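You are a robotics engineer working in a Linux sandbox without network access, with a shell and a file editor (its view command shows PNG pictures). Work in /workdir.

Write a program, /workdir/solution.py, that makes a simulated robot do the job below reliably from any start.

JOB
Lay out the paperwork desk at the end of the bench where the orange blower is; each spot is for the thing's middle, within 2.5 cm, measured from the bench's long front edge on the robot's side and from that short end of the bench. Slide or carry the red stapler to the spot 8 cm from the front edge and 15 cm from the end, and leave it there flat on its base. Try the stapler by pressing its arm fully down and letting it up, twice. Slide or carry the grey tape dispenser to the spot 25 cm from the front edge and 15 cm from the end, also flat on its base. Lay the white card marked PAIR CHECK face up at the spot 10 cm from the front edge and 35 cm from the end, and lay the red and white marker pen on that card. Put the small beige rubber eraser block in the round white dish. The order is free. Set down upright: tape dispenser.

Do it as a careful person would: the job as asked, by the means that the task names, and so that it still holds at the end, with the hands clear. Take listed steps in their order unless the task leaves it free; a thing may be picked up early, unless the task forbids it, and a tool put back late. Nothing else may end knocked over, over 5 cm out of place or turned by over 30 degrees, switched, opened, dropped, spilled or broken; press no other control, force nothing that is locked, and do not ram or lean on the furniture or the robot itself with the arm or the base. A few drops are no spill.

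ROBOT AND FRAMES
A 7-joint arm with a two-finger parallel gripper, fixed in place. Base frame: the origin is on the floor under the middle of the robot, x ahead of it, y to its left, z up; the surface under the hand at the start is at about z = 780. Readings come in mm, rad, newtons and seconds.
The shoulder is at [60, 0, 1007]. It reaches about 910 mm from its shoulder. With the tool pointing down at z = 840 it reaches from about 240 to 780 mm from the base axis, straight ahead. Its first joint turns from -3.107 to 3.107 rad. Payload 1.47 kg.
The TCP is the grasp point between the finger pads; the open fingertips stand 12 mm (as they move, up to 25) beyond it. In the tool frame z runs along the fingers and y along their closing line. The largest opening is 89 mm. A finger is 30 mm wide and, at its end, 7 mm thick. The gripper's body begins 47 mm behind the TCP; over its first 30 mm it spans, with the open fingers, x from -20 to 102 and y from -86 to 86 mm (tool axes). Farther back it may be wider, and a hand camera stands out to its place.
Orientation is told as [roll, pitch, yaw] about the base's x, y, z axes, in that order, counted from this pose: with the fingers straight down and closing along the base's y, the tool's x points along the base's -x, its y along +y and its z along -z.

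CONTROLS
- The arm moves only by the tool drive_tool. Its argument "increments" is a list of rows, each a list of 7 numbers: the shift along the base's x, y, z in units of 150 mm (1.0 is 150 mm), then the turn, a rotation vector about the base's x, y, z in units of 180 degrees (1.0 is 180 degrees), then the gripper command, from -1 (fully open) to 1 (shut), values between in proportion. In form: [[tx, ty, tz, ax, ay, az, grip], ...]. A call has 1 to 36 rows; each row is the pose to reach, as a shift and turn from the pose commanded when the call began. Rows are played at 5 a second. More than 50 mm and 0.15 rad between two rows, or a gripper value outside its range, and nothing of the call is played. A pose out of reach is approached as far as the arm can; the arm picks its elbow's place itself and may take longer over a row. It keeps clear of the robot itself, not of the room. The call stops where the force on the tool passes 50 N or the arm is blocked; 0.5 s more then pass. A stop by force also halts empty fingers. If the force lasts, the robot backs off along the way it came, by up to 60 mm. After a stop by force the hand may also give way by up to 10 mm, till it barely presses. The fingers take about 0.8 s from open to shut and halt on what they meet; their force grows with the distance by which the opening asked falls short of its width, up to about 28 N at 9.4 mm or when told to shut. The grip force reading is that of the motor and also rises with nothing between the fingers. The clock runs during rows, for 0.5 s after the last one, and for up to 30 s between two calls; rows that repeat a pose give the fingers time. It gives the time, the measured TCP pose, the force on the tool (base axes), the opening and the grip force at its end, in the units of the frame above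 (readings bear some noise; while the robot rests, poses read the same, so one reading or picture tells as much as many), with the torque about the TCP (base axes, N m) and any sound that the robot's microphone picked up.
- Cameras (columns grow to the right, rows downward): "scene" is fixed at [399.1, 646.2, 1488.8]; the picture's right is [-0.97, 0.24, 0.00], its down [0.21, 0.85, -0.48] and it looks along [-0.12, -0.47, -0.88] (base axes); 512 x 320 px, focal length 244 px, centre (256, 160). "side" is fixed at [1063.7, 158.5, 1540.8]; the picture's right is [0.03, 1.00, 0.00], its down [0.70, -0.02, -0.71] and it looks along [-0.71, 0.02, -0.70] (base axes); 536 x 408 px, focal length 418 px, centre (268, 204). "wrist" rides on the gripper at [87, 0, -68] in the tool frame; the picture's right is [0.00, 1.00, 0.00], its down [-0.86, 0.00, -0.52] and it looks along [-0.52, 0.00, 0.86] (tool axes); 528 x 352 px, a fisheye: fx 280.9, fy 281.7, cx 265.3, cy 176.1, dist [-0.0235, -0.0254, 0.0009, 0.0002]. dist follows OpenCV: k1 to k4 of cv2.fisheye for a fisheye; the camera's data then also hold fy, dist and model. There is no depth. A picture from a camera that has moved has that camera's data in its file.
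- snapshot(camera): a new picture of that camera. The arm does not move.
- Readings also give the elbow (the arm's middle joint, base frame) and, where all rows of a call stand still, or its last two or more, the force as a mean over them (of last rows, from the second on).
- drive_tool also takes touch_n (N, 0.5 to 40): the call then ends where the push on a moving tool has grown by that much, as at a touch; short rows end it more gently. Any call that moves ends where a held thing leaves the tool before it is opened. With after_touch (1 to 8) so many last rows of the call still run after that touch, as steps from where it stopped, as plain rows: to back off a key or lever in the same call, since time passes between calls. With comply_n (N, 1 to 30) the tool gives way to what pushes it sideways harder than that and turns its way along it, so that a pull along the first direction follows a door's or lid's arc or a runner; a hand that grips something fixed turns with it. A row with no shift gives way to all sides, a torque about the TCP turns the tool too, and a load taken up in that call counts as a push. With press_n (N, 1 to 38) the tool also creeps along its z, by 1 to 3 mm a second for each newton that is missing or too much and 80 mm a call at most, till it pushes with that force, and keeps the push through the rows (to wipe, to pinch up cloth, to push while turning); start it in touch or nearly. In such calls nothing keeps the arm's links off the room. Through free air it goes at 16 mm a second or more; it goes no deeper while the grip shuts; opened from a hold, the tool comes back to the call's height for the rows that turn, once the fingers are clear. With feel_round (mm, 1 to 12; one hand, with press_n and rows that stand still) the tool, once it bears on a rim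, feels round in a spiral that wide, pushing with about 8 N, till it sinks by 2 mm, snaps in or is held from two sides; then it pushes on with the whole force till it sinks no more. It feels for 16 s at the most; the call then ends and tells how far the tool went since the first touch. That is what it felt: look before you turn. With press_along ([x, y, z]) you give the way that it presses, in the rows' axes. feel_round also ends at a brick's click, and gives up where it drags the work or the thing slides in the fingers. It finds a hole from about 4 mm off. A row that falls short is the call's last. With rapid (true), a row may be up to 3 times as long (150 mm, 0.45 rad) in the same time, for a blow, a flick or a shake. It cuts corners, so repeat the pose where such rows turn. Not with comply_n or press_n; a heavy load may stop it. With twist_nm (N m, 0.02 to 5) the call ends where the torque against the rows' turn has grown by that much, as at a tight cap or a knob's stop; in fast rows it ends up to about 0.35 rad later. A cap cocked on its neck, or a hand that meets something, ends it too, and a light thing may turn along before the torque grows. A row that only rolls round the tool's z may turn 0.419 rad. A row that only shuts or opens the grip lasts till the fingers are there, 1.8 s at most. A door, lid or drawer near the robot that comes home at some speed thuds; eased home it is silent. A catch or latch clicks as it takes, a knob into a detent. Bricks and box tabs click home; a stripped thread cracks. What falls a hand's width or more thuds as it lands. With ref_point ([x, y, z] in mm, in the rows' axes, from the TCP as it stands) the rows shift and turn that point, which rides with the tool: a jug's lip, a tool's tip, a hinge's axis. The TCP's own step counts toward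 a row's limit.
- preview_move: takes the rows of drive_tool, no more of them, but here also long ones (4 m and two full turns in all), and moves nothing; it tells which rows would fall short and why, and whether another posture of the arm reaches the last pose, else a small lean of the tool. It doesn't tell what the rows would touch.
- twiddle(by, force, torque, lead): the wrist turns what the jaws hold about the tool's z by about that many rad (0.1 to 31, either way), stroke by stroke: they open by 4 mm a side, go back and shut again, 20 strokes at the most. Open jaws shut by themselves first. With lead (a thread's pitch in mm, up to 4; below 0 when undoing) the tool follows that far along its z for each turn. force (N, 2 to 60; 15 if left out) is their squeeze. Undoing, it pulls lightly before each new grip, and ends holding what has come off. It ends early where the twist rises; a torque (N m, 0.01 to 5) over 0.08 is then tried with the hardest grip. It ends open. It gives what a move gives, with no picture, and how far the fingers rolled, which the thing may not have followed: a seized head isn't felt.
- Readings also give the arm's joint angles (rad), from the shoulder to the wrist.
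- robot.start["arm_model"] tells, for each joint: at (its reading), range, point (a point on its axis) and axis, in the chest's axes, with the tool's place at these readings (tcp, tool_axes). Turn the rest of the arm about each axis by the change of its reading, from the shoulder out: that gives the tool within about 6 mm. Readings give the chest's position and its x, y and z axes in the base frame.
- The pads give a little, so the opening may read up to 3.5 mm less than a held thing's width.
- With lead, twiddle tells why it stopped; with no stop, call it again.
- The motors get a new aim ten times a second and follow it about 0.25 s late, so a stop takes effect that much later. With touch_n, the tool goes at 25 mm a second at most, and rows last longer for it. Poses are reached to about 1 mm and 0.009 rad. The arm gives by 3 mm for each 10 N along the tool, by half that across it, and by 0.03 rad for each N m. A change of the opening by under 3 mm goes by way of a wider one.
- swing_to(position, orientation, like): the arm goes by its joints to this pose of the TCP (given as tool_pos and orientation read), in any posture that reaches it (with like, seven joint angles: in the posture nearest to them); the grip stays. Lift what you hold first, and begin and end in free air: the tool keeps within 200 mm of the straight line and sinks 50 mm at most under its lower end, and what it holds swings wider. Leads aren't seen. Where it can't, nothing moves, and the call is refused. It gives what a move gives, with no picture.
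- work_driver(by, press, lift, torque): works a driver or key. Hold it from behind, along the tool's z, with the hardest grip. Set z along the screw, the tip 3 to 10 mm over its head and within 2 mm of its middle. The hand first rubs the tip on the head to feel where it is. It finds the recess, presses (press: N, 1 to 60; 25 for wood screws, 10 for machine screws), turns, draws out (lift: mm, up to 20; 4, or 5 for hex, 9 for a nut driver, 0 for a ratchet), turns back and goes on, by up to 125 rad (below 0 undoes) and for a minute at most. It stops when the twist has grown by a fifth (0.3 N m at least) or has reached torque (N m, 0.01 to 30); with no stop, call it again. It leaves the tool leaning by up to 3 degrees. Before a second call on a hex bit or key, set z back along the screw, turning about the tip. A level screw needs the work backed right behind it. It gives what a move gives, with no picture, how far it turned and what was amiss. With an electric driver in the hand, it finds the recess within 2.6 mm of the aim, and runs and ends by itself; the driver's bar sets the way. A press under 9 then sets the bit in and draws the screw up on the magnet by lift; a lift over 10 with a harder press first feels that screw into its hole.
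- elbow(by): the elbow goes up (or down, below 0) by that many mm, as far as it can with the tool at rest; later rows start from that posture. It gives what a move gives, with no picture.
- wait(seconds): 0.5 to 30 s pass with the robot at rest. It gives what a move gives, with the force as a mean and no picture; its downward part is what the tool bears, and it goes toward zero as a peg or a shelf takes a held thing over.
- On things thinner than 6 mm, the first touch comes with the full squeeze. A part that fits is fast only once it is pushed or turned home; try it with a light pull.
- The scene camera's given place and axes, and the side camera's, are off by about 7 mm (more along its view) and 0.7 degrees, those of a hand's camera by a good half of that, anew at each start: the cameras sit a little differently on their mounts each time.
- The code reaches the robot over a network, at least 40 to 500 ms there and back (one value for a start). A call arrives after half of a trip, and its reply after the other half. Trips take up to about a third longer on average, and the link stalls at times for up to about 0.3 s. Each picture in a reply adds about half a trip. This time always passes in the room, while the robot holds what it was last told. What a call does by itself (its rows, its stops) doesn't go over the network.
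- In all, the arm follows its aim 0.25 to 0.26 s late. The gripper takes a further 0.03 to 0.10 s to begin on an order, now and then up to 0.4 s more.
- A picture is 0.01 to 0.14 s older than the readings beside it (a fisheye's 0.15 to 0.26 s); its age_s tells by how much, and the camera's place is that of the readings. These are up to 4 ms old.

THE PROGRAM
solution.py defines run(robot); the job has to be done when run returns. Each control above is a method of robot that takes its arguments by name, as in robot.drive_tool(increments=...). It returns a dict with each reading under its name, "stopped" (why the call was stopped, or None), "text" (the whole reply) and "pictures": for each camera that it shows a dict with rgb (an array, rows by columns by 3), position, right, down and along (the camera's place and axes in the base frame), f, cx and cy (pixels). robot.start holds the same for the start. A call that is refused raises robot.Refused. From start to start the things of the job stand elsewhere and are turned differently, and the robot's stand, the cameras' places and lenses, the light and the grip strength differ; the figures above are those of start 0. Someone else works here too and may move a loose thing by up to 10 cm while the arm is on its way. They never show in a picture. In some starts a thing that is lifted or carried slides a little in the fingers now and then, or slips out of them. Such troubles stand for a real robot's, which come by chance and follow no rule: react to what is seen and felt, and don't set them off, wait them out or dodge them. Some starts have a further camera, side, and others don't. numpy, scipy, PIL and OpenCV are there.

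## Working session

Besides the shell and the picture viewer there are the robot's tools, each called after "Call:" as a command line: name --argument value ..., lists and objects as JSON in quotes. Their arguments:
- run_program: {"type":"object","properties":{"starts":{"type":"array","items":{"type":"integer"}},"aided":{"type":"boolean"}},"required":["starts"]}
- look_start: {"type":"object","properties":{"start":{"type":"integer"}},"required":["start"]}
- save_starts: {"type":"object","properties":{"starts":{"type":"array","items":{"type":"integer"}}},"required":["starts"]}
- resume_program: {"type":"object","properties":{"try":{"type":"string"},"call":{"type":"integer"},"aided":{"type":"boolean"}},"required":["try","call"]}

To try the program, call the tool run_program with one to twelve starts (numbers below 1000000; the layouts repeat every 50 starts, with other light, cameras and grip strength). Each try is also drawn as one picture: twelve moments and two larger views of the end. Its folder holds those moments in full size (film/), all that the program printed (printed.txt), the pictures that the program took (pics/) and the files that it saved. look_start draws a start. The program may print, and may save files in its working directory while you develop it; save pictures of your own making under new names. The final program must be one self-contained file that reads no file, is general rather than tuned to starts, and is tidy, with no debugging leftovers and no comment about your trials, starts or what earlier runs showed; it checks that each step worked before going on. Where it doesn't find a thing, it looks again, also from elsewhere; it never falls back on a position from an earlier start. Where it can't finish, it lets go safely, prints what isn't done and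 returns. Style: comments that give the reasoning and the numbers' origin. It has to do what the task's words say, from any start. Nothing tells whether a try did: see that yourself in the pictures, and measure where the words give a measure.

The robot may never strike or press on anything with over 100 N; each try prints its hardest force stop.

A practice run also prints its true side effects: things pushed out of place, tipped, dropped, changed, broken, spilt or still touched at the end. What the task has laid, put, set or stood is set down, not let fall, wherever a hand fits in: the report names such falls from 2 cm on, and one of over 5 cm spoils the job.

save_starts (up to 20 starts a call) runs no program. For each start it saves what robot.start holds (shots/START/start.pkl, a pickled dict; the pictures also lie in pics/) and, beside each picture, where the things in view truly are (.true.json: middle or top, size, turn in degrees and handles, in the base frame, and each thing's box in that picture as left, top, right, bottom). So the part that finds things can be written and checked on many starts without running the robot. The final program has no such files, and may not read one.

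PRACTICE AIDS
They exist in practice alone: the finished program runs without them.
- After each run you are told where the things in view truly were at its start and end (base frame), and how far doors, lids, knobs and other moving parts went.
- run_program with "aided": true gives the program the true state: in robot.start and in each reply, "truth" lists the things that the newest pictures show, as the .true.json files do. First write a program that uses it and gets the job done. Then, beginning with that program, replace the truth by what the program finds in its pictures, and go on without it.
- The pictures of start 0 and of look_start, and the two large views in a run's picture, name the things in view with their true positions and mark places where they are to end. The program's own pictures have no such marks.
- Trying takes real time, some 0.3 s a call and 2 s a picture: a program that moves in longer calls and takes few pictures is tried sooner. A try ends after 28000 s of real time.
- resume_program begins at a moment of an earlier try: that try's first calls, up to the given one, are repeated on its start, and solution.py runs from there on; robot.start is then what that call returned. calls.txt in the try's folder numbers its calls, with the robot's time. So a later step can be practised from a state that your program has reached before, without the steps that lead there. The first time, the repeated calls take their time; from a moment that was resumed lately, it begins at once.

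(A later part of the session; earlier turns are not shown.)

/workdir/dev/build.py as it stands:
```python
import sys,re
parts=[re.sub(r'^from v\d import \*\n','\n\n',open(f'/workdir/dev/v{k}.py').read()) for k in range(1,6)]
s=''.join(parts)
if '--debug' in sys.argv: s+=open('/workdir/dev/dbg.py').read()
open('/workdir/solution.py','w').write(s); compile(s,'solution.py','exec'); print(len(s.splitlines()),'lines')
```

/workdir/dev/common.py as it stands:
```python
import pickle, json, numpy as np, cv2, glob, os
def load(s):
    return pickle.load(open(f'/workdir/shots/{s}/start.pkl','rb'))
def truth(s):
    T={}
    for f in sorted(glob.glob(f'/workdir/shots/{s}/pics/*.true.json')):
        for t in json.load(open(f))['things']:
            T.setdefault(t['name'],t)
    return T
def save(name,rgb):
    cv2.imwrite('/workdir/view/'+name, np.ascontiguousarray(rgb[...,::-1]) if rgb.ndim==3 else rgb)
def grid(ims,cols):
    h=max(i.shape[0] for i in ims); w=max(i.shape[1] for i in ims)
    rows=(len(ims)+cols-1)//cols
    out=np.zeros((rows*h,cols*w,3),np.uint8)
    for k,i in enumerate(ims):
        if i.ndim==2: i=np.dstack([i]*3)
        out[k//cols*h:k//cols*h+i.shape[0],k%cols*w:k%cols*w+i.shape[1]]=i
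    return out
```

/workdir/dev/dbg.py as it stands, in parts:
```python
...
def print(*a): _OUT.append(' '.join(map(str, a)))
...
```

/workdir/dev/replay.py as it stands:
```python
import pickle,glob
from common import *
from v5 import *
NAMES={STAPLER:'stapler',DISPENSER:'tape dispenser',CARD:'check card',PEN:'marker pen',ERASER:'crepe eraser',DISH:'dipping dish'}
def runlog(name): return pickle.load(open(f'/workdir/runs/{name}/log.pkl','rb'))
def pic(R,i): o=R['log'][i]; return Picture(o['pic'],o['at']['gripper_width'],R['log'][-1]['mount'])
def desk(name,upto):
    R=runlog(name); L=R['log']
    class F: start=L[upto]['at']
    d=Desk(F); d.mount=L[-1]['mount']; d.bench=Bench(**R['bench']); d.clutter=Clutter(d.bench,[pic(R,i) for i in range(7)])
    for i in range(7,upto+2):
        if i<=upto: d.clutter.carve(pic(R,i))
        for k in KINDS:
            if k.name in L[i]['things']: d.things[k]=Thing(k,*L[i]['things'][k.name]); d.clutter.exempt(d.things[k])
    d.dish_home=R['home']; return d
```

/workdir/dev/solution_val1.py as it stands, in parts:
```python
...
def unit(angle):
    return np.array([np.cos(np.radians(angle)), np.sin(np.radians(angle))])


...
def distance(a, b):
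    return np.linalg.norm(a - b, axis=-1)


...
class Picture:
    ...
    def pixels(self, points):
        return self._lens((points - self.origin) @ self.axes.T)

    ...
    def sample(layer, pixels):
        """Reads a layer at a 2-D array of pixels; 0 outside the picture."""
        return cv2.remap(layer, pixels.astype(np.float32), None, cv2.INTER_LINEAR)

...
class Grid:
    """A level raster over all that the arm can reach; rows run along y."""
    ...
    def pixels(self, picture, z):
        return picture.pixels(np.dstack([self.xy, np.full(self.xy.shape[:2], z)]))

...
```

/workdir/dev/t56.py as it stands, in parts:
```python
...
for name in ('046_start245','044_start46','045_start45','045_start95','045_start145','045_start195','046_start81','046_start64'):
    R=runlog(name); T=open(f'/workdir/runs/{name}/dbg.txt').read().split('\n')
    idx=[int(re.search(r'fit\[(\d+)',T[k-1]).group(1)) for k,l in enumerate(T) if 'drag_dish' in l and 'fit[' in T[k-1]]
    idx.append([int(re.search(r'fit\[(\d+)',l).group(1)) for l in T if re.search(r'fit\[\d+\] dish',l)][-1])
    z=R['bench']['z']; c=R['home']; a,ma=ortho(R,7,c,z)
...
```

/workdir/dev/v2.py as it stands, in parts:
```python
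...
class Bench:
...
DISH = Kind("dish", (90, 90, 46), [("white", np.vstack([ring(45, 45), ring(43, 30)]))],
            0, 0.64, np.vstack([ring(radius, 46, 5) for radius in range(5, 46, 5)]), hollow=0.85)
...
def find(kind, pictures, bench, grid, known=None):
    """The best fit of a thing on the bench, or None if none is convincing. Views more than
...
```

Call:
run_program --starts '[96,245,295,146]' --aided true

```text
start 96: the program ran to its end; ended at 546 s after 255 calls; force stops 0; side effects: none; picture: runs/047_start96/film.png
truly, at the start (base frame, mm): stapler middle [681.0, 174.0, 796.0], turned -45.0 degrees; bench end top [396.0, 340.0, 780.0], turned -45.0 degrees; stapler arm middle [682.0, 173.0, 821.0], turned to -0.0 degrees (shut 0.0, open 9.0); tape dispenser middle [709.0, 7.0, 816.0], turned -45.0 degrees; check card middle [594.0, 156.0, 781.0], turned -45.0 degrees; marker pen middle [495.0, 325.0, 789.0], turned 159.0 degrees; crepe eraser middle [367.0, 577.0, 788.0], turned -39.0 degrees; dip dish top [392.0, 458.0, 788.0], turned -118.0 degrees
truly, at the end (base frame, mm): stapler middle [270.0, 340.0, 796.0], turned -46.0 degrees; bench end top [396.0, 340.0, 780.0], turned -45.0 degrees; stapler arm middle [271.0, 339.0, 821.0], turned to -0.0 degrees (shut 0.0, open 9.0); tape dispenser middle [367.0, 465.0, 816.0], turned 75.0 degrees; check card middle [426.0, 214.0, 781.0], turned -44.0 degrees; marker pen middle [428.0, 213.0, 791.0], turned 136.0 degrees; crepe eraser middle [437.0, 447.0, 796.0], turned -44.0 degrees; dip dish top [438.0, 446.0, 788.0], turned -117.0 degrees; dipping dish middle [438.0, 446.0, 803.0], turned -117.0 degrees; blower switch middle [551.0, 566.0, 836.0], turned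 to -12.0 degrees (shut -12.0, open 12.0); heat dial middle [497.0, 618.0, 840.0], turned to -45.0 degrees (shut -45.0, open 45.0); parcel scale tare button middle [625.0, 314.0, 799.0], slid to -0.0 (shut 0.0, open 2.0); blower head middle [585.0, 656.0, 945.0], turned to -0.0 degrees (shut -30.0, open 25.0); parcel scale middle [647.0, 414.0, 789.0], turned -45.0 degrees; hot-air blower middle [562.0, 633.0, 872.0], turned -45.0 degrees; short end of the ankle strap middle [700.0, 235.0, 866.0]
truly, parts that move: stapler arm turns from 0 (shut) to 9 (open) degrees: -0 at the start, -0 to 9 on the way, -0 at the end; heat dial turns from -45 (shut) to 45 (open) degrees: -45 at the start, -45 to -45 on the way, -45 at the end; parcel scale tare button slides from 0 (shut) to 2 (open) mm: -0 at the start, -0 to -0 on the way, -0 at the end; silver right shoe ankle chain turns from -70 (shut) to 70 (open) degrees: 0 at the start, 0 to 0 on the way, 0 at the end; silver left shoe ankle chain turns from -70 (shut) to 70 (open) degrees: 0 at the start, 0 to 0 on the way, 0 at the end; blower head turns from -30 (shut) to 25 (open) degrees: -0 at the start, -0 to -0 on the way, -0 at the end; blower switch turns from -12 (shut) to 12 (open) degrees: -12 at the start, -12 to -12 on the way, -12 at the end
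erase tape stapl stapl stapl dish card card card pen <the desk is laid out> | STOPs 0
off: [1.3, 22.4, 2.1] pen 2 eraser 1 dish 47.5
cpu 30 pictures 52

start 245: the program ran to its end; ended at 584 s after 277 calls; force stops 0; side effects: none; picture: runs/047_start245/film.png
truly, at the start (base frame, mm): stapler middle [413.0, -3.0, 796.0], turned -45.0 degrees; bench end top [254.0, 340.0, 780.0], turned -45.0 degrees; stapler arm middle [414.0, -4.0, 821.0], turned to -0.0 degrees (shut 0.0, open 9.0); tape dispenser middle [525.0, 67.0, 816.0], turned -45.0 degrees; check card middle [422.0, 160.0, 781.0], turned -45.0 degrees; marker pen middle [320.0, 315.0, 789.0], turned 148.0 degrees; crepe eraser middle [145.0, 533.0, 788.0], turned 80.0 degrees; dip dish top [247.0, 461.0, 788.0], turned -59.0 degrees; dipping dish middle [247.0, 461.0, 803.0], turned -59.0 degrees; parcel scale tare button middle [484.0, 314.0, 799.0], slid to -0.0 (shut 0.0, open 2.0); short end of the ankle strap middle [558.0, 235.0, 866.0]; blower switch middle [410.0, 565.0, 836.0], turned to -12.0 degrees (shut -12.0, open 12.0); parcel scale middle [505.0, 414.0, 789.0], turned -45.0 degrees; heat dial middle [355.0, 617.0, 840.0], turned to -45.0 degrees (shut -45.0, open 45.0); blower head middle [443.0, 656.0, 945.0], turned to -0.0 degrees (shut -30.0, open 25.0); ankle strap middle [608.0, 238.0, 843.0]
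truly, at the end (base frame, mm): stapler middle [129.0, 338.0, 796.0], turned -45.0 degrees; bench end top [254.0, 340.0, 780.0], turned -45.0 degrees; stapler arm middle [130.0, 337.0, 821.0], turned to -0.0 degrees (shut 0.0, open 9.0); tape dispenser middle [272.0, 463.0, 816.0], turned 103.0 degrees; check card middle [282.0, 215.0, 781.0], turned -45.0 degrees; marker pen middle [282.0, 216.0, 791.0], turned 135.0 degrees; crepe eraser middle [199.0, 452.0, 796.0], turned 78.0 degrees; dip dish top [200.0, 450.0, 788.0], turned -57.0 degrees; dipping dish middle [200.0, 450.0, 803.0], turned -57.0 degrees; heat dial middle [355.0, 617.0, 840.0], turned to -45.0 degrees (shut -45.0, open 45.0); blower switch middle [410.0, 565.0, 836.0], turned to -12.0 degrees (shut -12.0, open 12.0); blower head middle [443.0, 656.0, 945.0], turned to -0.0 degrees (shut -30.0, open 25.0); parcel scale tare button middle [484.0, 314.0, 799.0], slid to -0.0 (shut 0.0, open 2.0); hot-air blower middle [420.0, 633.0, 872.0], turned -45.0 degrees; parcel scale middle [505.0, 414.0, 789.0], turned -45.0 degrees; short end of the ankle strap middle [558.0, 235.0, 866.0]
truly, parts that move: stapler arm turns from 0 (shut) to 9 (open) degrees: -0 at the start, -0 to 9 on the way, -0 at the end; parcel scale tare button slides from 0 (shut) to 2 (open) mm: -0 at the start, -0 to -0 on the way, -0 at the end; blower switch turns from -12 (shut) to 12 (open) degrees: -12 at the start, -12 to -12 on the way, -12 at the end; heat dial turns from -45 (shut) to 45 (open) degrees: -45 at the start, -45 to -45 on the way, -45 at the end; blower head turns from -30 (shut) to 25 (open) degrees: -0 at the start, -0 to -0 on the way, -0 at the end; silver left shoe ankle chain turns from -70 (shut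) to 70 (open) degrees: 0 at the start, 0 to 0 on the way, 0 at the end; silver right shoe ankle chain turns from -70 (shut) to 70 (open) degrees: 0 at the start, 0 to 0 on the way, 0 at the end
erase tape stapl <the stapler has slipped> stapl <the stapler has slipped> stapl stapl dish card card pen <the desk is laid out> | STOPs 0
off: [3.0, 25.2, 2.3] pen 1 eraser 2 dish 48.3
cpu 31 pictures 55

start 295: the program ran to its end; ended at 850 s after 394 calls; force stops 0; side effects: none; picture: runs/047_start295/film.png
truly, at the start (base frame, mm): stapler middle [413.0, -3.0, 796.0], turned -45.0 degrees; bench end top [254.0, 340.0, 780.0], turned -45.0 degrees; stapler arm middle [414.0, -4.0, 821.0], turned to -0.0 degrees (shut 0.0, open 9.0); tape dispenser middle [525.0, 67.0, 816.0], turned -45.0 degrees; check card middle [422.0, 160.0, 781.0], turned -45.0 degrees; marker pen middle [320.0, 315.0, 789.0], turned 148.0 degrees; crepe eraser middle [145.0, 533.0, 788.0], turned 80.0 degrees; dip dish top [247.0, 461.0, 788.0], turned -59.0 degrees; short end of the ankle strap middle [558.0, 235.0, 866.0]; short end of the ankle strap middle [622.0, 173.0, 866.0]; ankle strap middle [608.0, 238.0, 843.0]; ankle strap middle [670.0, 170.0, 841.0]; silver left shoe ankle chain middle [627.0, 248.0, 827.0], turned to 0.0 degrees (shut -70.0, open 70.0); parcel scale tare button middle [484.0, 314.0, 799.0], slid to -0.0 (shut 0.0, open 2.0); silver right shoe ankle chain middle [651.0, 224.0, 827.0], turned to 0.0 degrees (shut -70.0, open 70.0); left party shoe middle [634.0, 302.0, 834.0], turned -41.0 degrees
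truly, at the end (base frame, mm): stapler middle [126.0, 341.0, 796.0], turned -45.0 degrees; bench end top [254.0, 340.0, 780.0], turned -45.0 degrees; stapler arm middle [127.0, 340.0, 821.0], turned to -0.0 degrees (shut 0.0, open 9.0); tape dispenser middle [230.0, 444.0, 816.0], turned -44.0 degrees; check card middle [285.0, 212.0, 781.0], turned -42.0 degrees; marker pen middle [284.0, 214.0, 791.0], turned 138.0 degrees; crepe eraser middle [283.0, 498.0, 796.0], turned 70.0 degrees; dip dish top [282.0, 496.0, 788.0], turned -64.0 degrees; dipping dish middle [282.0, 496.0, 803.0], turned -64.0 degrees; heat dial middle [355.0, 617.0, 840.0], turned to -45.0 degrees (shut -45.0, open 45.0); blower switch middle [410.0, 565.0, 836.0], turned to -12.0 degrees (shut -12.0, open 12.0); blower head middle [443.0, 656.0, 945.0], turned to -0.0 degrees (shut -30.0, open 25.0); hot-air blower middle [420.0, 633.0, 872.0], turned -45.0 degrees; parcel scale middle [505.0, 414.0, 789.0], turned -45.0 degrees; parcel scale tare button middle [484.0, 314.0, 799.0], slid to -0.0 (shut 0.0, open 2.0); short end of the ankle strap middle [558.0, 235.0, 866.0]
truly, parts that move: stapler arm turns from 0 (shut) to 9 (open) degrees: -0 at the start, -0 to 9 on the way, -0 at the end; silver left shoe ankle chain turns from -70 (shut) to 70 (open) degrees: 0 at the start, 0 to 0 on the way, 0 at the end; parcel scale tare button slides from 0 (shut) to 2 (open) mm: -0 at the start, -0 to -0 on the way, -0 at the end; silver right shoe ankle chain turns from -70 (shut) to 70 (open) degrees: 0 at the start, 0 to 0 on the way, 0 at the end; heat dial turns from -45 (shut) to 45 (open) degrees: -45 at the start, -45 to -45 on the way, -45 at the end; blower switch turns from -12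 (shut) to 12 (open) degrees: -12 at the start, -12 to -12 on the way, -12 at the end; blower head turns from -30 (shut) to 25 (open) degrees: -0 at the start, -0 to -0 on the way, -0 at the end
erase tape stapl stapl dish NF[25]dish NF[27]dish card card card pen <UNWIND [-1.759, 1.433, 2.688, 2.995, -0.792, 1.159, 0.752]> tape dish NF[63]dish NF[65]dish <UNWIND [0.424, -1.414, 0.405, 3.032, 0.504, 1.0, -0.201]> <the desk is laid out> | STOPs 0
off: [1.2, 23.4, 2.8] pen 2 eraser 2 dish 49.5
cpu 45 pictures 79

start 146: the program ran to its end; ended at 697 s after 307 calls; force stops 0; side effects: none; picture: runs/047_start146/film.png
truly, at the start (base frame, mm): stapler middle [681.0, 174.0, 796.0], turned -45.0 degrees; bench end top [396.0, 340.0, 780.0], turned -45.0 degrees; stapler arm middle [682.0, 173.0, 821.0], turned to -0.0 degrees (shut 0.0, open 9.0); tape dispenser middle [709.0, 7.0, 816.0], turned -45.0 degrees; check card middle [594.0, 156.0, 781.0], turned -45.0 degrees; marker pen middle [495.0, 325.0, 789.0], turned 159.0 degrees; crepe eraser middle [367.0, 577.0, 788.0], turned -39.0 degrees; dip dish top [392.0, 458.0, 788.0], turned -118.0 degrees
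truly, at the end (base frame, mm): stapler middle [268.0, 340.0, 796.0], turned -44.0 degrees; bench end top [396.0, 340.0, 780.0], turned -45.0 degrees; stapler arm middle [269.0, 339.0, 821.0], turned to -0.0 degrees (shut 0.0, open 9.0); tape dispenser middle [366.0, 465.0, 816.0], turned 75.0 degrees; check card middle [425.0, 213.0, 781.0], turned -46.0 degrees; marker pen middle [426.0, 212.0, 791.0], turned 134.0 degrees; crepe eraser middle [440.0, 444.0, 796.0], turned -42.0 degrees; dip dish top [437.0, 446.0, 788.0], turned -115.0 degrees; dipping dish middle [437.0, 446.0, 803.0], turned -115.0 degrees; blower switch middle [551.0, 566.0, 836.0], turned to -12.0 degrees (shut -12.0, open 12.0); heat dial middle [497.0, 618.0, 840.0], turned to -45.0 degrees (shut -45.0, open 45.0); parcel scale tare button middle [625.0, 314.0, 799.0], slid to -0.0 (shut 0.0, open 2.0); blower head middle [585.0, 656.0, 945.0], turned to -0.0 degrees (shut -30.0, open 25.0); parcel scale middle [647.0, 414.0, 789.0], turned -45.0 degrees; hot-air blower middle [562.0, 633.0, 872.0], turned -45.0 degrees; short end of the ankle strap middle [700.0, 235.0, 866.0]
truly, parts that move: stapler arm turns from 0 (shut) to 9 (open) degrees: -0 at the start, -0 to 9 on the way, -0 at the end; heat dial turns from -45 (shut) to 45 (open) degrees: -45 at the start, -45 to -45 on the way, -45 at the end; parcel scale tare button slides from 0 (shut) to 2 (open) mm: -0 at the start, -0 to -0 on the way, -0 at the end; silver right shoe ankle chain turns from -70 (shut) to 70 (open) degrees: 0 at the start, 0 to 0 on the way, 0 at the end; silver left shoe ankle chain turns from -70 (shut) to 70 (open) degrees: 0 at the start, 0 to 0 on the way, 0 at the end; blower head turns from -30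 (shut) to 25 (open) degrees: -0 at the start, -0 to -0 on the way, -0 at the end; blower switch turns from -12 (shut) to 12 (open) degrees: -12 at the start, -12 to -12 on the way, -12 at the end; top drawer slides from 0 (shut) to 315 (open) mm: 0 at the start, 0 to 0 on the way, 0 at the end
erase tape stapl stapl stapl dish NF[28]dish NF[30]dish NF[33]dish NF[35]dish NF[38]dish NF[40]dish card card card pen <the desk is laid out> | STOPs 0
off: [0.7, 23.4, 0.8] pen 1 eraser 4 dish 46.6
cpu 33 pictures 61
```

```bash
cd /workdir/dev; cat > t57.py <<'E'
from replay import *
import re
def edges(p,xy,z,ang,layer=None):
    r=np.arange(39,51,.25); out=[]
    for a in ang:
        P=np.c_[xy+r[:,None]*unit(a),np.full(len(r),z+45)]; px=p.pixels(P)
        v=p.sample(p.layers['white'],px); k=np.where((v[:-1]>=.5)&(v[1:]<.5))[0]
        out.append(r[k[0]]+.25*(v[k[0]]-.5)/(v[k[0]]-v[k[0]+1]) if len(k) else np.nan)
    return np.array(out)
def ridge(R,i,p,xy,z,ang):
    g=R['log'][i]['pic']['rgb'].astype(np.float32)[...,2]; r=np.arange(39,48,.25); out=[]
    for a in ang:
        v=np.mean([ndimage.map_coordinates(g,p.pixels(np.c_[xy+r[:,None]*unit(a+d),np.full(len(r),z+45)]).T[::-1],order=3) for d in (-6,-3,0,3,6)],0)
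        out.append(r[np.argmax(v)])
    return np.array(out)
np.set_printoptions(linewidth=200,precision=1,suppress=True)
ang=np.arange(0,360,20)
for name in ('047_start245','047_start146','047_start295'):
    R=runlog(name); T=open(f'/workdir/runs/{name}/dbg.txt').read().split('\n')
    last=[int(re.search(r'fit\[(\d+)',l).group(1)) for l in T if re.search(r'fit\[\d+\] dish',l)][-1]
    z=R['bench']['z']; c=R['home']
    for i in (7,last):
        p=pic(R,i); th=find(DISH,[p],Bench(**R['bench']),Grid(3.0,c-150,c+150))
        tt=[t for t in R['log'][i]['truth'] if t['name']=='dipping dish'][0]['centre']
        print(name,i,th.xy.round(2),tt,'away',round(distance(th.xy,c),2),'z',round(z,1),'cam',(p.origin[:2]-th.xy).round(0)); print('  edge ',edges(p,th.xy,z,ang)); print('  ridge',ridge(R,i,p,th.xy,z,ang))
E
python t57.py
```

```text
047_start245 7 [247.6 460.3] [247.0, 461.0, 803.0] away 0.0 z 779.5 cam [-4.  0.]Traceback (most recent call last):
  File "/workdir/dev/t57.py", line 25, in <module>
    print(name,i,th.xy.round(2),tt,'away',round(distance(th.xy,c),2),'z',round(z,1),'cam',(p.origin[:2]-th.xy).round(0)); print('  edge ',edges(p,th.xy,z,ang)); print('  ridge',ridge(R,i,p,th.xy,z,ang))
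                                                                                                                                          ~~~~~^^^^^^^^^^^^^^^
  File "/workdir/dev/t57.py", line 7, in edges
    v=p.sample(p.layers['white'],px); k=np.where((v[:-1]>=.5)&(v[1:]<.5))[0]
  File "/workdir/dev/v1.py", line 140, in sample
    return cv2.remap(layer, pixels.astype(np.float32), None, cv2.INTER_LINEAR)
           ~~~~~~~~~^^^^^^^^^^^^^^^^^^^^^^^^^^^^^^^^^^^^^^^^^^^^^^^^^^^^^^^^^^
cv2.error: OpenCV(4.12.0) /io/opencv/modules/imgproc/src/imgwarp.cpp:1821: error: (-215:Assertion failed) ((map1.type() == CV_32FC2 || map1.type() == CV_16SC2) && map2.empty()) || (map1.type() == CV_32FC1 && map2.type() == CV_32FC1) in function 'remap'
```

```bash
cd /workdir/dev; sed -i "s/v=p.sample(p.layers\['white'\],px);/v=p.sample(p.layers['white'],px[None])[0];/" t57.py; python t57.py
```

```text
047_start245 7 [247.6 460.3] [247.0, 461.0, 803.0] away 0.0 z 779.5 cam [-4.  0.]
  edge  [45.2 45.4 45.4 45.4 45.4 45.2 45.2 44.9 45.  45.2 45.3 45.3 45.4 45.4 45.2 45.3 45.  45. ]
  ridge [43.  42.8 42.8 42.8 42.5 42.5 42.2 42.  42.  42.8 42.5 42.8 43.8 43.8 43.8 43.2 43.  42.5]
047_start245 53 [199.6 448.8] [200.0, 450.0, 803.0] away 49.36 z 779.5 cam [-3.  0.]
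  edge  [ nan  nan  nan 46.5 46.1 45.8 45.5 45.  44.9 44.7 44.8 44.6 45.  45.2 45.2 45.3 45.5  nan]
  ridge [42.8 42.8 43.  43.  43.5 42.8 42.8 42.  42.  42.2 42.2 42.2 43.2 43.8 43.5 43.2 43.2 43. ]
047_start146 7 [392.1 457.4] [392.0, 458.0, 803.0] away 0.0 z 779.1 cam [ 0. -0.]
  edge  [45.3 45.2 45.  45.  44.9 45.  45.1 45.4 45.7 45.5 45.2 45.1 45.2 44.7 44.9 45.2 45.4 45.4]
  ridge [42.8 42.8 42.2 42.  42.2 42.  42.2 42.5 42.8 43.2 39.2 43.  43.2 43.5 43.2 43.2 43.  42.8]
047_start146 59 [438.1 445.3] [437.0, 446.0, 803.0] away 47.59 z 779.1 cam [ 0. -3.]
  edge  [44.8 44.9 44.7 44.9 45.  45.4 46.1  nan  nan 47.4  nan 45.7 45.3 44.9 44.9 44.9 45.  44.9]
  ridge [42.2 42.  42.5 42.2 42.2 42.5 42.5 42.8 43.2 43.8 43.8 43.  43.5 43.2 43.  42.8 42.5 42.5]
047_start295 7 [247.3 460.6] [247.0, 461.0, 803.0] away 0.0 z 779.5 cam [3. 3.]
  edge  [45.2 45.4 45.5 45.4 45.5 45.3 45.3 45.1 45.1 45.4 45.3 45.5 45.5 45.7 45.9 45.1 45.4 45.2]
  ridge [42.5 42.5 42.8 42.5 42.2 42.2 42.2 42.2 42.2 43.  42.8 43.  42.8 43.8 43.8 43.2 43.  42.8]
047_start295 77 [281.9 495.9] [282.0, 496.0, 803.0] away 49.44 z 779.5 cam [4. 5.]
  edge  [45.  44.8 45.  44.9 45.  45.1 45.1 45.3 45.5 45.9 48.  45.9 45.2  nan 45.8 45.7 45.4 45.2]
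  ridge [42.2 42.2 42.  42.  42.  42.2 42.2 42.2 42.5 43.  43.2 43.5 42.8 44.  43.5 43.5 43.2 42.5]
```

```bash
cd /workdir; ls runs/042_start47 runs/042_start47/film | head -30; ls runs/042_start47/pics | head -4; head -3 runs/042_start47/calls.txt | cut -c1-300; cat runs/042_start47/printed.txt | tr '\n' ';' | cut -c1-600; echo; grep -h "approach ('dish\|drag_dish" runs/047_start146/dbg.txt | sed -e "s/np.float64//g; s/'home'.*//; s/x=0 tips=29 width=52 opening=30//"
```

```text
runs/042_start47:
calls.txt
film
film.png
pics
printed.txt
solution.py

runs/042_start47/film:
00_0s.png
01_22s.png
02_65s.png
03_88s.png
04_117s.png
05_138s.png
06_172s.png
07_207s.png
08_247s.png
09_290s.png
10_364s.png
11_423s.png
000_scene.json
000_scene.png
000_side.json
000_side.png
1 1.2 s drive_tool
2 3.8 s swing_to
3 4.9 s drive_tool
about to put the eraser in the dish;about to stand the tape dispenser on its spot;about to stand the stapler on its spot;about to press the stapler twice;about to draw the dish back to its place;about to lay the card on its spot;about to lay the card on its spot;about to lay the pen on the card;the desk is laid out;

   approach ('dish', ' cost=0 turn=-225 tilt=0 y=0 firm=1', 'clear', 60.7)
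   drag_dish ('aim', (76.36), 'lag', array([-0.9 ,  1.19]), 'yaw', -225, 'away', (77.67), 'disp', (555.04), 'reserve', 3.0, 
   approach ('dish', ' cost=0 turn=-210 tilt=0 y=0 firm=1', 'clear', 31.2)
   drag_dish ('aim', (47.93), 'lag', array([-2.4 ,  1.43]), 'yaw', -210, 'away', (50.56), 'disp', (19.08), 'reserve', (1.3), 
   approach ('dish', ' cost=0 turn=-210 tilt=0 y=0 firm=1', 'clear', 16.0)
   drag_dish ('aim', (45.24), 'lag', array([-3.57,  1.72]), 'yaw', -210, 'away', (49.62), 'disp', (19.08), 'reserve', (1.3), 
   approach ('dish', ' cost=0 turn=-210 tilt=0 y=0 firm=1', 'clear', 15.6)
   drag_dish ('aim', (44.04), 'lag', array([-2.91,  1.25]), 'yaw', -210, 'away', (47.59), 'disp', (19.08), 'reserve', (1.3), 
```

```bash
cd /workdir/dev; sed -n 76,327p v1.py; sed -n 1,95p v2.py
```

```text
            ((-15, 15), (y, y + 31), (tip - 57, tip - 49)),
            ((-16, 16), (20, 53 + 0.8 * y), (-85, tip - 57))]


# The palm, the camera's bracket, the camera, and the round flange as two boxes.
PALM_BOXES = [((-24, 30), (0, 45), (-80, -47)),
              ((30, 88), (0, 20), (-110, -52)),
              ((88, 108), (0, 20), (-110, -68)),
              ((-56, 56), (0, 30), (-110, -80)),
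              ((-42, 42), (0, 57), (-110, -80))]


# ------------------------------------------------------------------ pictures

# Colours as (log R/G, log G/B) less the same of the bench top, which takes out
# the lamp's strength and the camera's colour cast. Measured on the things.
COLOURS = {"bench": (0.0, 0.0), "grey": (-0.25, -0.17), "beige": (-0.16, 0.09),
           "tape": (-0.17, 0.22), "red": (0.50, -0.14), "orange": (0.40, 0.80)}


class Picture:
    """A wrist picture with its fisheye geometry and its colour classes."""

    def __init__(self, data, opening, mount):
        self.data = data
        self.mount = mount            # shared: the camera's shift and turn on its bracket
        self.told_axes = np.array([data["right"], data["down"], data["along"]], float)
        self.focal = np.array([data["f"], data["fy"]], float)
        self.centre = np.array([data["cx"], data["cy"]], float)
        self.remount()
        self.valid = self._unobstructed(opening)
        self._classify()

    def remount(self, mount=None):
        mount = self.mount if mount is None else mount
        self.origin = self.data["position"] + mount[:3] @ self.told_axes
        self.axes = Rotation.from_rotvec(mount[3:]).as_matrix() @ self.told_axes

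    def _lens(self, q):
        r = np.hypot(q[..., 0], q[..., 1]) + 1e-9
        angle = np.minimum(np.arctan2(r, q[..., 2]), 1.45)    # the lens model folds beyond
        k1, k2, k3, k4 = self.data["dist"]
        t = angle * angle
        bent = angle * (1 + t * (k1 + t * (k2 + t * (k3 + t * k4))))
        return q[..., :2] * (bent / r)[..., None] * self.focal + self.centre

    def pixels(self, points):
        return self._lens((points - self.origin) @ self.axes.T)

    def slant(self, xy, z):
        """Tangent of the angle off the vertical at which these places are seen."""
        return distance(xy, self.origin[:2]) / (self.origin[2] - z)

    def on_plane(self, pixels, z):
        """Where the rays of these pixels meet the level plane at z."""
        flat = (np.asarray(pixels, float).reshape(-1, 1, 2) - self.centre) / self.focal
        flat = cv2.fisheye.undistortPoints(flat, np.eye(3), np.array(self.data["dist"], float))
        rays = np.c_[flat[:, 0], np.ones(len(flat))] @ self.axes
        along = (z - self.origin[2]) / np.minimum(rays[:, 2], -1e-3)
        return self.origin[:2] + rays[:, :2] * along[:, None]

    @staticmethod
    def sample(layer, pixels):
        """Reads a layer at a 2-D array of pixels; 0 outside the picture."""
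        return cv2.remap(layer, pixels.astype(np.float32), None, cv2.INTER_LINEAR)

    def shows(self, thing):
        """Whether a thing would be in plain view: steeply from above, and nearly all of it."""
        return (self.slant(thing.xy, thing.z) < 0.7
                and self.sample(self.valid, self.pixels(thing.body())[None]).mean() > 0.85)

    def without(self, things):
        """The same picture with all that these things may hide counted as unseen."""
        masked = copy(self)
        masked.valid = self.valid.copy()
        for thing in things:
            hull = cv2.convexHull(self.pixels(thing.bounds()).astype(np.int32))
            cv2.fillConvexPoly(masked.valid, hull, 0)
        masked.layers = {name: layer * masked.valid for name, layer in self.layers.items()}
        return masked

    def _unobstructed(self, opening):
        """1 where the room shows: inside the fisheye's circle and beside the fingers."""
        rows, cols = self.data["rgb"].shape[:2]
        valid = np.zeros((rows, cols), np.uint8)
        cv2.circle(valid, tuple(int(c) for c in self.centre), 262, 1, -1)
        valid[-20:] = 0               # the gripper's body shows along the lower edge
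        for spans, side in product(finger_boxes(opening), (1, -1)):
            corners = box(*[(low - 3, high + 3) for low, high in spans]) * [1, side, 1]
            outline = self._lens((corners - CAMERA_IN_TOOL) @ CAMERA_AXES.T - self.mount[:3])
            cv2.fillConvexPoly(valid, cv2.convexHull(outline.astype(np.int32)), 0)
        return valid.astype(np.float32)

    def _against_bench(self, rgb, logs):
        """For each pixel, its log brightness against the bench top's, and how far it is
        from each of the COLOURS."""
        chroma = logs[..., :2] - logs[..., 1:]
        clipped = np.clip((rgb[..., :2] - 240) / 10, 0, 1)
        # The bench top is the commonest mildly warm colour in any picture of it.
        lit = (rgb[..., 1] > 0.45 * np.percentile(rgb[..., 1], 90)) & (self.valid > 0)
        warm = (np.abs(chroma - 0.24) < 0.18).all(-1) & lit & (clipped[..., 0] == 0)
        bench = np.float32([0.25, 0.21])
        for radius in (0.2, 0.08, 0.05, 0.04):
            near = warm & (distance(chroma, bench) < radius)
            if near.any():
                bench = np.median(chroma[near], axis=0)
        chroma -= bench
        # Green against blue holds longest as a picture is overexposed. Red, and then green,
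        # read too low there: by as much as the bench's would at its brightest, going by blue.
        on_bench = near | (np.abs(chroma[..., 1] + 0.03) < 0.08) & lit
        bench_logs = logs[on_bench] if on_bench.any() else np.zeros((1, 3), np.float32)
        brightest = np.percentile(bench_logs[:, 2], 97) + np.float32([bench.sum(), bench[1]])
        hidden = clipped * np.maximum(0, brightest - np.log(255)).astype(np.float32)

        def off_colour(red_green, green_blue):
            green = np.clip(green_blue - chroma[..., 1], 0, hidden[..., 1])
            red = np.clip(red_green - chroma[..., 0] + green, 0, hidden[..., 0])
            return np.hypot(chroma[..., 0] + red - green - red_green,
                            chroma[..., 1] + green - green_blue)

        return (logs[..., 1] - np.median(bench_logs[:, 1]),
                {name: off_colour(*colour) for name, colour in COLOURS.items()})

    def _classify(self):
        rgb = cv2.GaussianBlur(self.data["rgb"].astype(np.float32), (0, 0), 0.7)
        logs = np.log(rgb + 4)        # the 4 keep the grain of dark pixels from looking like colour
        light, far = self._against_bench(rgb, logs)

        def nearer(*names):
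            """0 to 1, and 0.5 where another colour is as near as one of these."""
            own = np.min([far[n] for n in names], axis=0)
            other = np.min([far[n] for n in far if n not in names], axis=0)
            return np.clip(0.5 + (other - own) / 0.16, 0, 1)

        def brighter(level):
            return np.clip(0.5 + (light - level) / 0.3, 0, 1)

        # The floor, the shoe box and the stapler's base are under half as bright as
        # the bench; white things in shade are still two thirds as bright.
        lit = brighter(-0.9)
        layers = {
            "bench": nearer("bench") * lit,
            "red": nearer("red"),
            "orange": nearer("orange"),
            "beige": nearer("beige", "tape") * lit,
            "tape": nearer("tape") * lit,
            "grey": nearer("grey", "beige", "tape"),
            "white": nearer("grey") * brighter(-0.55),
            "paper": nearer("grey") * brighter(0.0),
        }
        self.layers = {name: (layer * self.valid).astype(np.float32)
                       for name, layer in layers.items()}
        # Grey upright faces mirror the bench's colour, so "surely bare bench" asks for
        # a close match; gaps as small as the top's flecks are filled again.
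        bare = far["bench"] < np.minimum(0.075, far["grey"] - 0.05)
        bare &= (light > -0.55) & (self.valid > 0)
        gaps, _ = ndimage.label(~bare)
        bare |= np.bincount(gaps.ravel())[gaps] < 60
        # Small islands are things of the bench's colour, such as the shoes' insoles.
        islands, _ = ndimage.label(ndimage.binary_opening(bare, iterations=2))
        large = np.bincount(islands.ravel())[islands] > 2500
        self.layers["bare"] = np.float32((islands > 0) & large)
        shade = logs[..., 1:].mean(axis=-1)
        self.layers["grain"] = shade - cv2.GaussianBlur(shade, (0, 0), 4)


class Grid:
    """A level raster over all that the arm can reach; rows run along y."""

    def __init__(self, step, low=(-150.0, -450.0), high=(950.0, 850.0)):
        self.step, self.low = step, np.array(low, float)
        self.xy = np.stack(np.meshgrid(*[np.arange(a, b, step) for a, b in zip(low, high)]), -1)

    def pixels(self, picture, z):
        return picture.pixels(np.dstack([self.xy, np.full(self.xy.shape[:2], z)]))

    def places(self, cells):
        return self.low + np.asarray(cells, float) * self.step

    def cells(self, xy):
        """(rows, columns) of the cells nearest to these places."""
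        cells = np.rint((xy - self.low) / self.step).astype(int)
        rows, cols = self.xy.shape[:2]
        return np.clip(cells[..., 1], 0, rows - 1), np.clip(cells[..., 0], 0, cols - 1)

    def heights(self, points):
        """The highest of the points in each cell; -1000 where there is none."""
        heights = np.full(self.xy.shape[:2], -1000.0)
        inside = ((points[:, :2] > self.low) & (points[:, :2] < self.xy[-1, -1])).all(axis=1)
        np.maximum.at(heights, self.cells(points[inside, :2]), points[inside, 2])
        return heights


def match_flecks(pictures, z):
    """Pairs of pixels, in two pictures each, that show the same fleck of the bench top."""
    grid = Grid(1.5)
    half, reach = 10, 10              # cells: 3 cm patches, sought within the mount's error
    plans = []
    for picture in pictures:
        pixels = grid.pixels(picture, z)
        bench = picture.sample(picture.layers["bench"], pixels) > 0.3
        bench &= picture.slant(grid.xy, z) < 0.9
        clear = cv2.erode(bench.astype(np.uint8), np.ones((2 * half + 5,) * 2, np.uint8),
                          borderValue=0)
        plans.append((picture.sample(picture.layers["grain"], pixels), clear))
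    matches = []
    for i, j in combinations(range(len(pictures)), 2):
        (one, clear_one), (two, clear_two) = plans[i], plans[j]
        flecks = cv2.goodFeaturesToTrack(one, 40, 0.05, 12, mask=clear_one & clear_two)
        pairs = []
        for col, row in ([] if flecks is None else flecks[:, 0].astype(int)):
            wide = half + reach
            if min(col, row) < wide or row + wide >= one.shape[0] or col + wide >= one.shape[1]:
                continue
            fit = cv2.matchTemplate(two[row - wide:row + wide + 1, col - wide:col + wide + 1],
                                    one[row - half:row + half + 1, col - half:col + half + 1],
                                    cv2.TM_CCOEFF_NORMED)
            _, best, _, (x, y) = cv2.minMaxLoc(fit)
            if best > 0.75 and 0 < x < 2 * reach and 0 < y < 2 * reach:
                across = x + peak(fit[y, x - 1:x + 2]) - reach
                down = y + peak(fit[y - 1:y + 2, x]) - reach
                pairs.append([(col, row), (col + across, row + down)])
        if pairs:
            points = np.dstack([grid.places(pairs), np.full((len(pairs), 2), z)])
            matches.append((pictures[i], pictures[i].pixels(points[:, 0]),
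                            pictures[j], pictures[j].pixels(points[:, 1])))
    return matches


def peak(three):
    """Offset of the top of the parabola through three samples."""
    return 0.5 * (three[0] - three[2]) / min(three[0] - 2 * three[1] + three[2], -1e-9)


def calibrate(pictures, mount):
    """Finds how the camera really sits, and the bench's height, by making the flecks
    of the bench top coincide between differently turned views. Returns that height."""
    matches = match_flecks(pictures, BENCH_Z)
    told_error = np.array([4.0, 4.0, 4.0, 0.007, 0.007, 0.007, 3.0])     # mm, rad, mm

    def misfit(x):
        for picture in pictures:
            picture.remount(x[:6])
        apart = [(a.on_plane(in_a, BENCH_Z + x[6]) - b.on_plane(in_b, BENCH_Z + x[6])).ravel()
                 for a, in_a, b, in_b in matches]
        return np.concatenate(apart + [x / told_error])

    fit = least_squares(misfit, np.zeros(7), x_scale=told_error, loss="soft_l1", f_scale=0.7)
    mount[:] = fit.x[:6]
    for picture in pictures:
        picture.remount()
    return BENCH_Z + fit.x[6]
from v1 import *
# --------------------------------------------------------------------- bench


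@dataclass
class Bench:
    corner: np.ndarray                # where the front edge meets the blower's end
    along: np.ndarray                 # along the front edge, away from that end
    inward: np.ndarray                # square to the front edge, away from the robot
    z: float
    WORK_AREA = (950, 600)            # from the end and from the front edge; the arm's reach

    def spot(self, from_end, from_front):
        return self.corner + from_end * self.along + from_front * self.inward

    def margins(self, xy):
        """Distances from the end and from the front edge."""
        return (xy - self.corner) @ np.array([self.along, self.inward]).T

    def holds(self, xy, margin=0):
        """Whether places are on the part of the top that the arm can reach."""
        margins = self.margins(xy)
        return ((margins > margin) & (margins < self.WORK_AREA)).all(axis=-1)


def mosaic(grid, pictures, layer, z):
    """Mean of a layer over the pictures, as seen from straight above and true for
    level z, and how much it was seen. Steep views count more than slanting ones."""
    total = np.zeros(grid.xy.shape[:2], np.float32)
    seen = np.zeros_like(total)
    for picture in pictures:
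        pixels = grid.pixels(picture, z)
        weight = (1 + picture.slant(grid.xy, z).astype(np.float32) ** 2) ** -3
        total += weight * picture.sample(picture.layers[layer], pixels)
        seen += weight * picture.sample(picture.valid, pixels)
    return total / np.maximum(seen, 1e-6), seen > 0.02


def crossings(profiles, offsets):
    """For each profile, the offset nearest to 0 at which it falls through 0.5, or nan."""
    before, after = profiles[:, :-1] - 0.5, profiles[:, 1:] - 0.5
    falls = (before > 0) & (after <= 0)
    at = offsets[:-1] + np.diff(offsets) * before / np.where(falls, before - after, 1)
    best = np.argmin(np.where(falls, np.abs(at), np.inf), axis=1)
    return np.where(falls.any(axis=1), at[np.arange(len(at)), best], np.nan)


def rough_bench(pictures, z):
    """The front edge is the longest straight border of the bench's colour that has the
    robot outside it; the end is the border square to it that is nearest to the blower."""
    grid = Grid(4.0)
    colour, seen = mosaic(grid, pictures, "bench", z)
    patches, count = ndimage.label((colour > 0.5) & seen)
    orange, _ = mosaic(grid, pictures, "orange", z + 50)      # top of the blower's foot
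    blower = grid.xy[ndimage.binary_opening((orange > 0.5) & seen, iterations=3)]
    if not count or not len(blower):
        return None
    top = ndimage.binary_fill_holes(patches == 1 + np.argmax(np.bincount(patches.ravel())[1:]))
    border = grid.xy[top & ndimage.binary_dilation(~top & seen)]
    area = grid.xy[top][::7]
    if not len(border):
        return None

    def outer_edge(inward):
        """The most border cells on one line across this direction, and that line's level.
        Up to 4 % of the patch may lie outside it, as a tall thing's blurred fringe can have
        the bench's colour."""
        depth, levels = border @ inward, np.percentile(area @ inward, 4) - np.arange(0, 100, 2.0)
        on_line = max(np.abs(depth - levels[:, None]) < 4, key=np.sum)
        return on_line.sum(), depth[on_line].mean() if on_line.any() else 0

    lines = [(*outer_edge(unit(angle)), angle) for angle in np.arange(-90, 90.1, 0.5)]
    support, front, angle = max(line for line in lines if line[1] > 0)
    inward = unit(angle)
    ends = [(*outer_edge(unit(angle + side)), angle + side) for side in (-90, 90)]
    end_support, end, end_angle = min(
        ends, key=lambda e: abs(np.median(blower @ unit(e[2])) - e[1]))
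    if min(support, end_support) < 25:                        # under about 15 cm of edge
        return None
    return Bench(front * inward + end * unit(end_angle), unit(end_angle), inward, z)


def refine_bench(bench, pictures):
    """Fits both edges to the pictures taken from over the top, where its side is hidden."""
    offsets = np.arange(-14.0, 14.1, 1.0)
    found = [[], []]
    for picture, edge in product(pictures, (0, 1)):
        inward, along = (bench.along, bench.inward) if edge == 0 else (bench.inward, bench.along)
        if bench.margins(picture.origin[:2])[edge] < 20:
            continue
        line = bench.corner + np.arange(15, (400, 800)[edge], 8.0)[:, None] * along
        xy = line[:, None] - offsets[:, None] * inward
        pixels = picture.pixels(np.dstack([xy, np.full(xy.shape[:2], bench.z)]))
        at = crossings(picture.sample(picture.layers["bench"], pixels), offsets)
        steep = picture.slant(line, bench.z) < 1
```

```bash
cd /workdir/dev; python build.py; cp v4.py v4_i.py; cp v5.py v5_i.py; cp ../solution.py solution_val2.py; awk 'length>100' ../solution.py | wc -l; grep -n -i "debug\|truth\|pickle\|open(" ../solution.py; python -m pyflakes ../solution.py 2>&1 | head; python -c "import ast;ast.parse(open('/workdir/solution.py').read())"; ls ../runs | sed 's/.*_start//' | sort -n | uniq | awk '$1>=600' | tr '\n' ' '
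```

```text
1788 lines
0
python3.13: No module named pyflakes
612 614 617 620 
```

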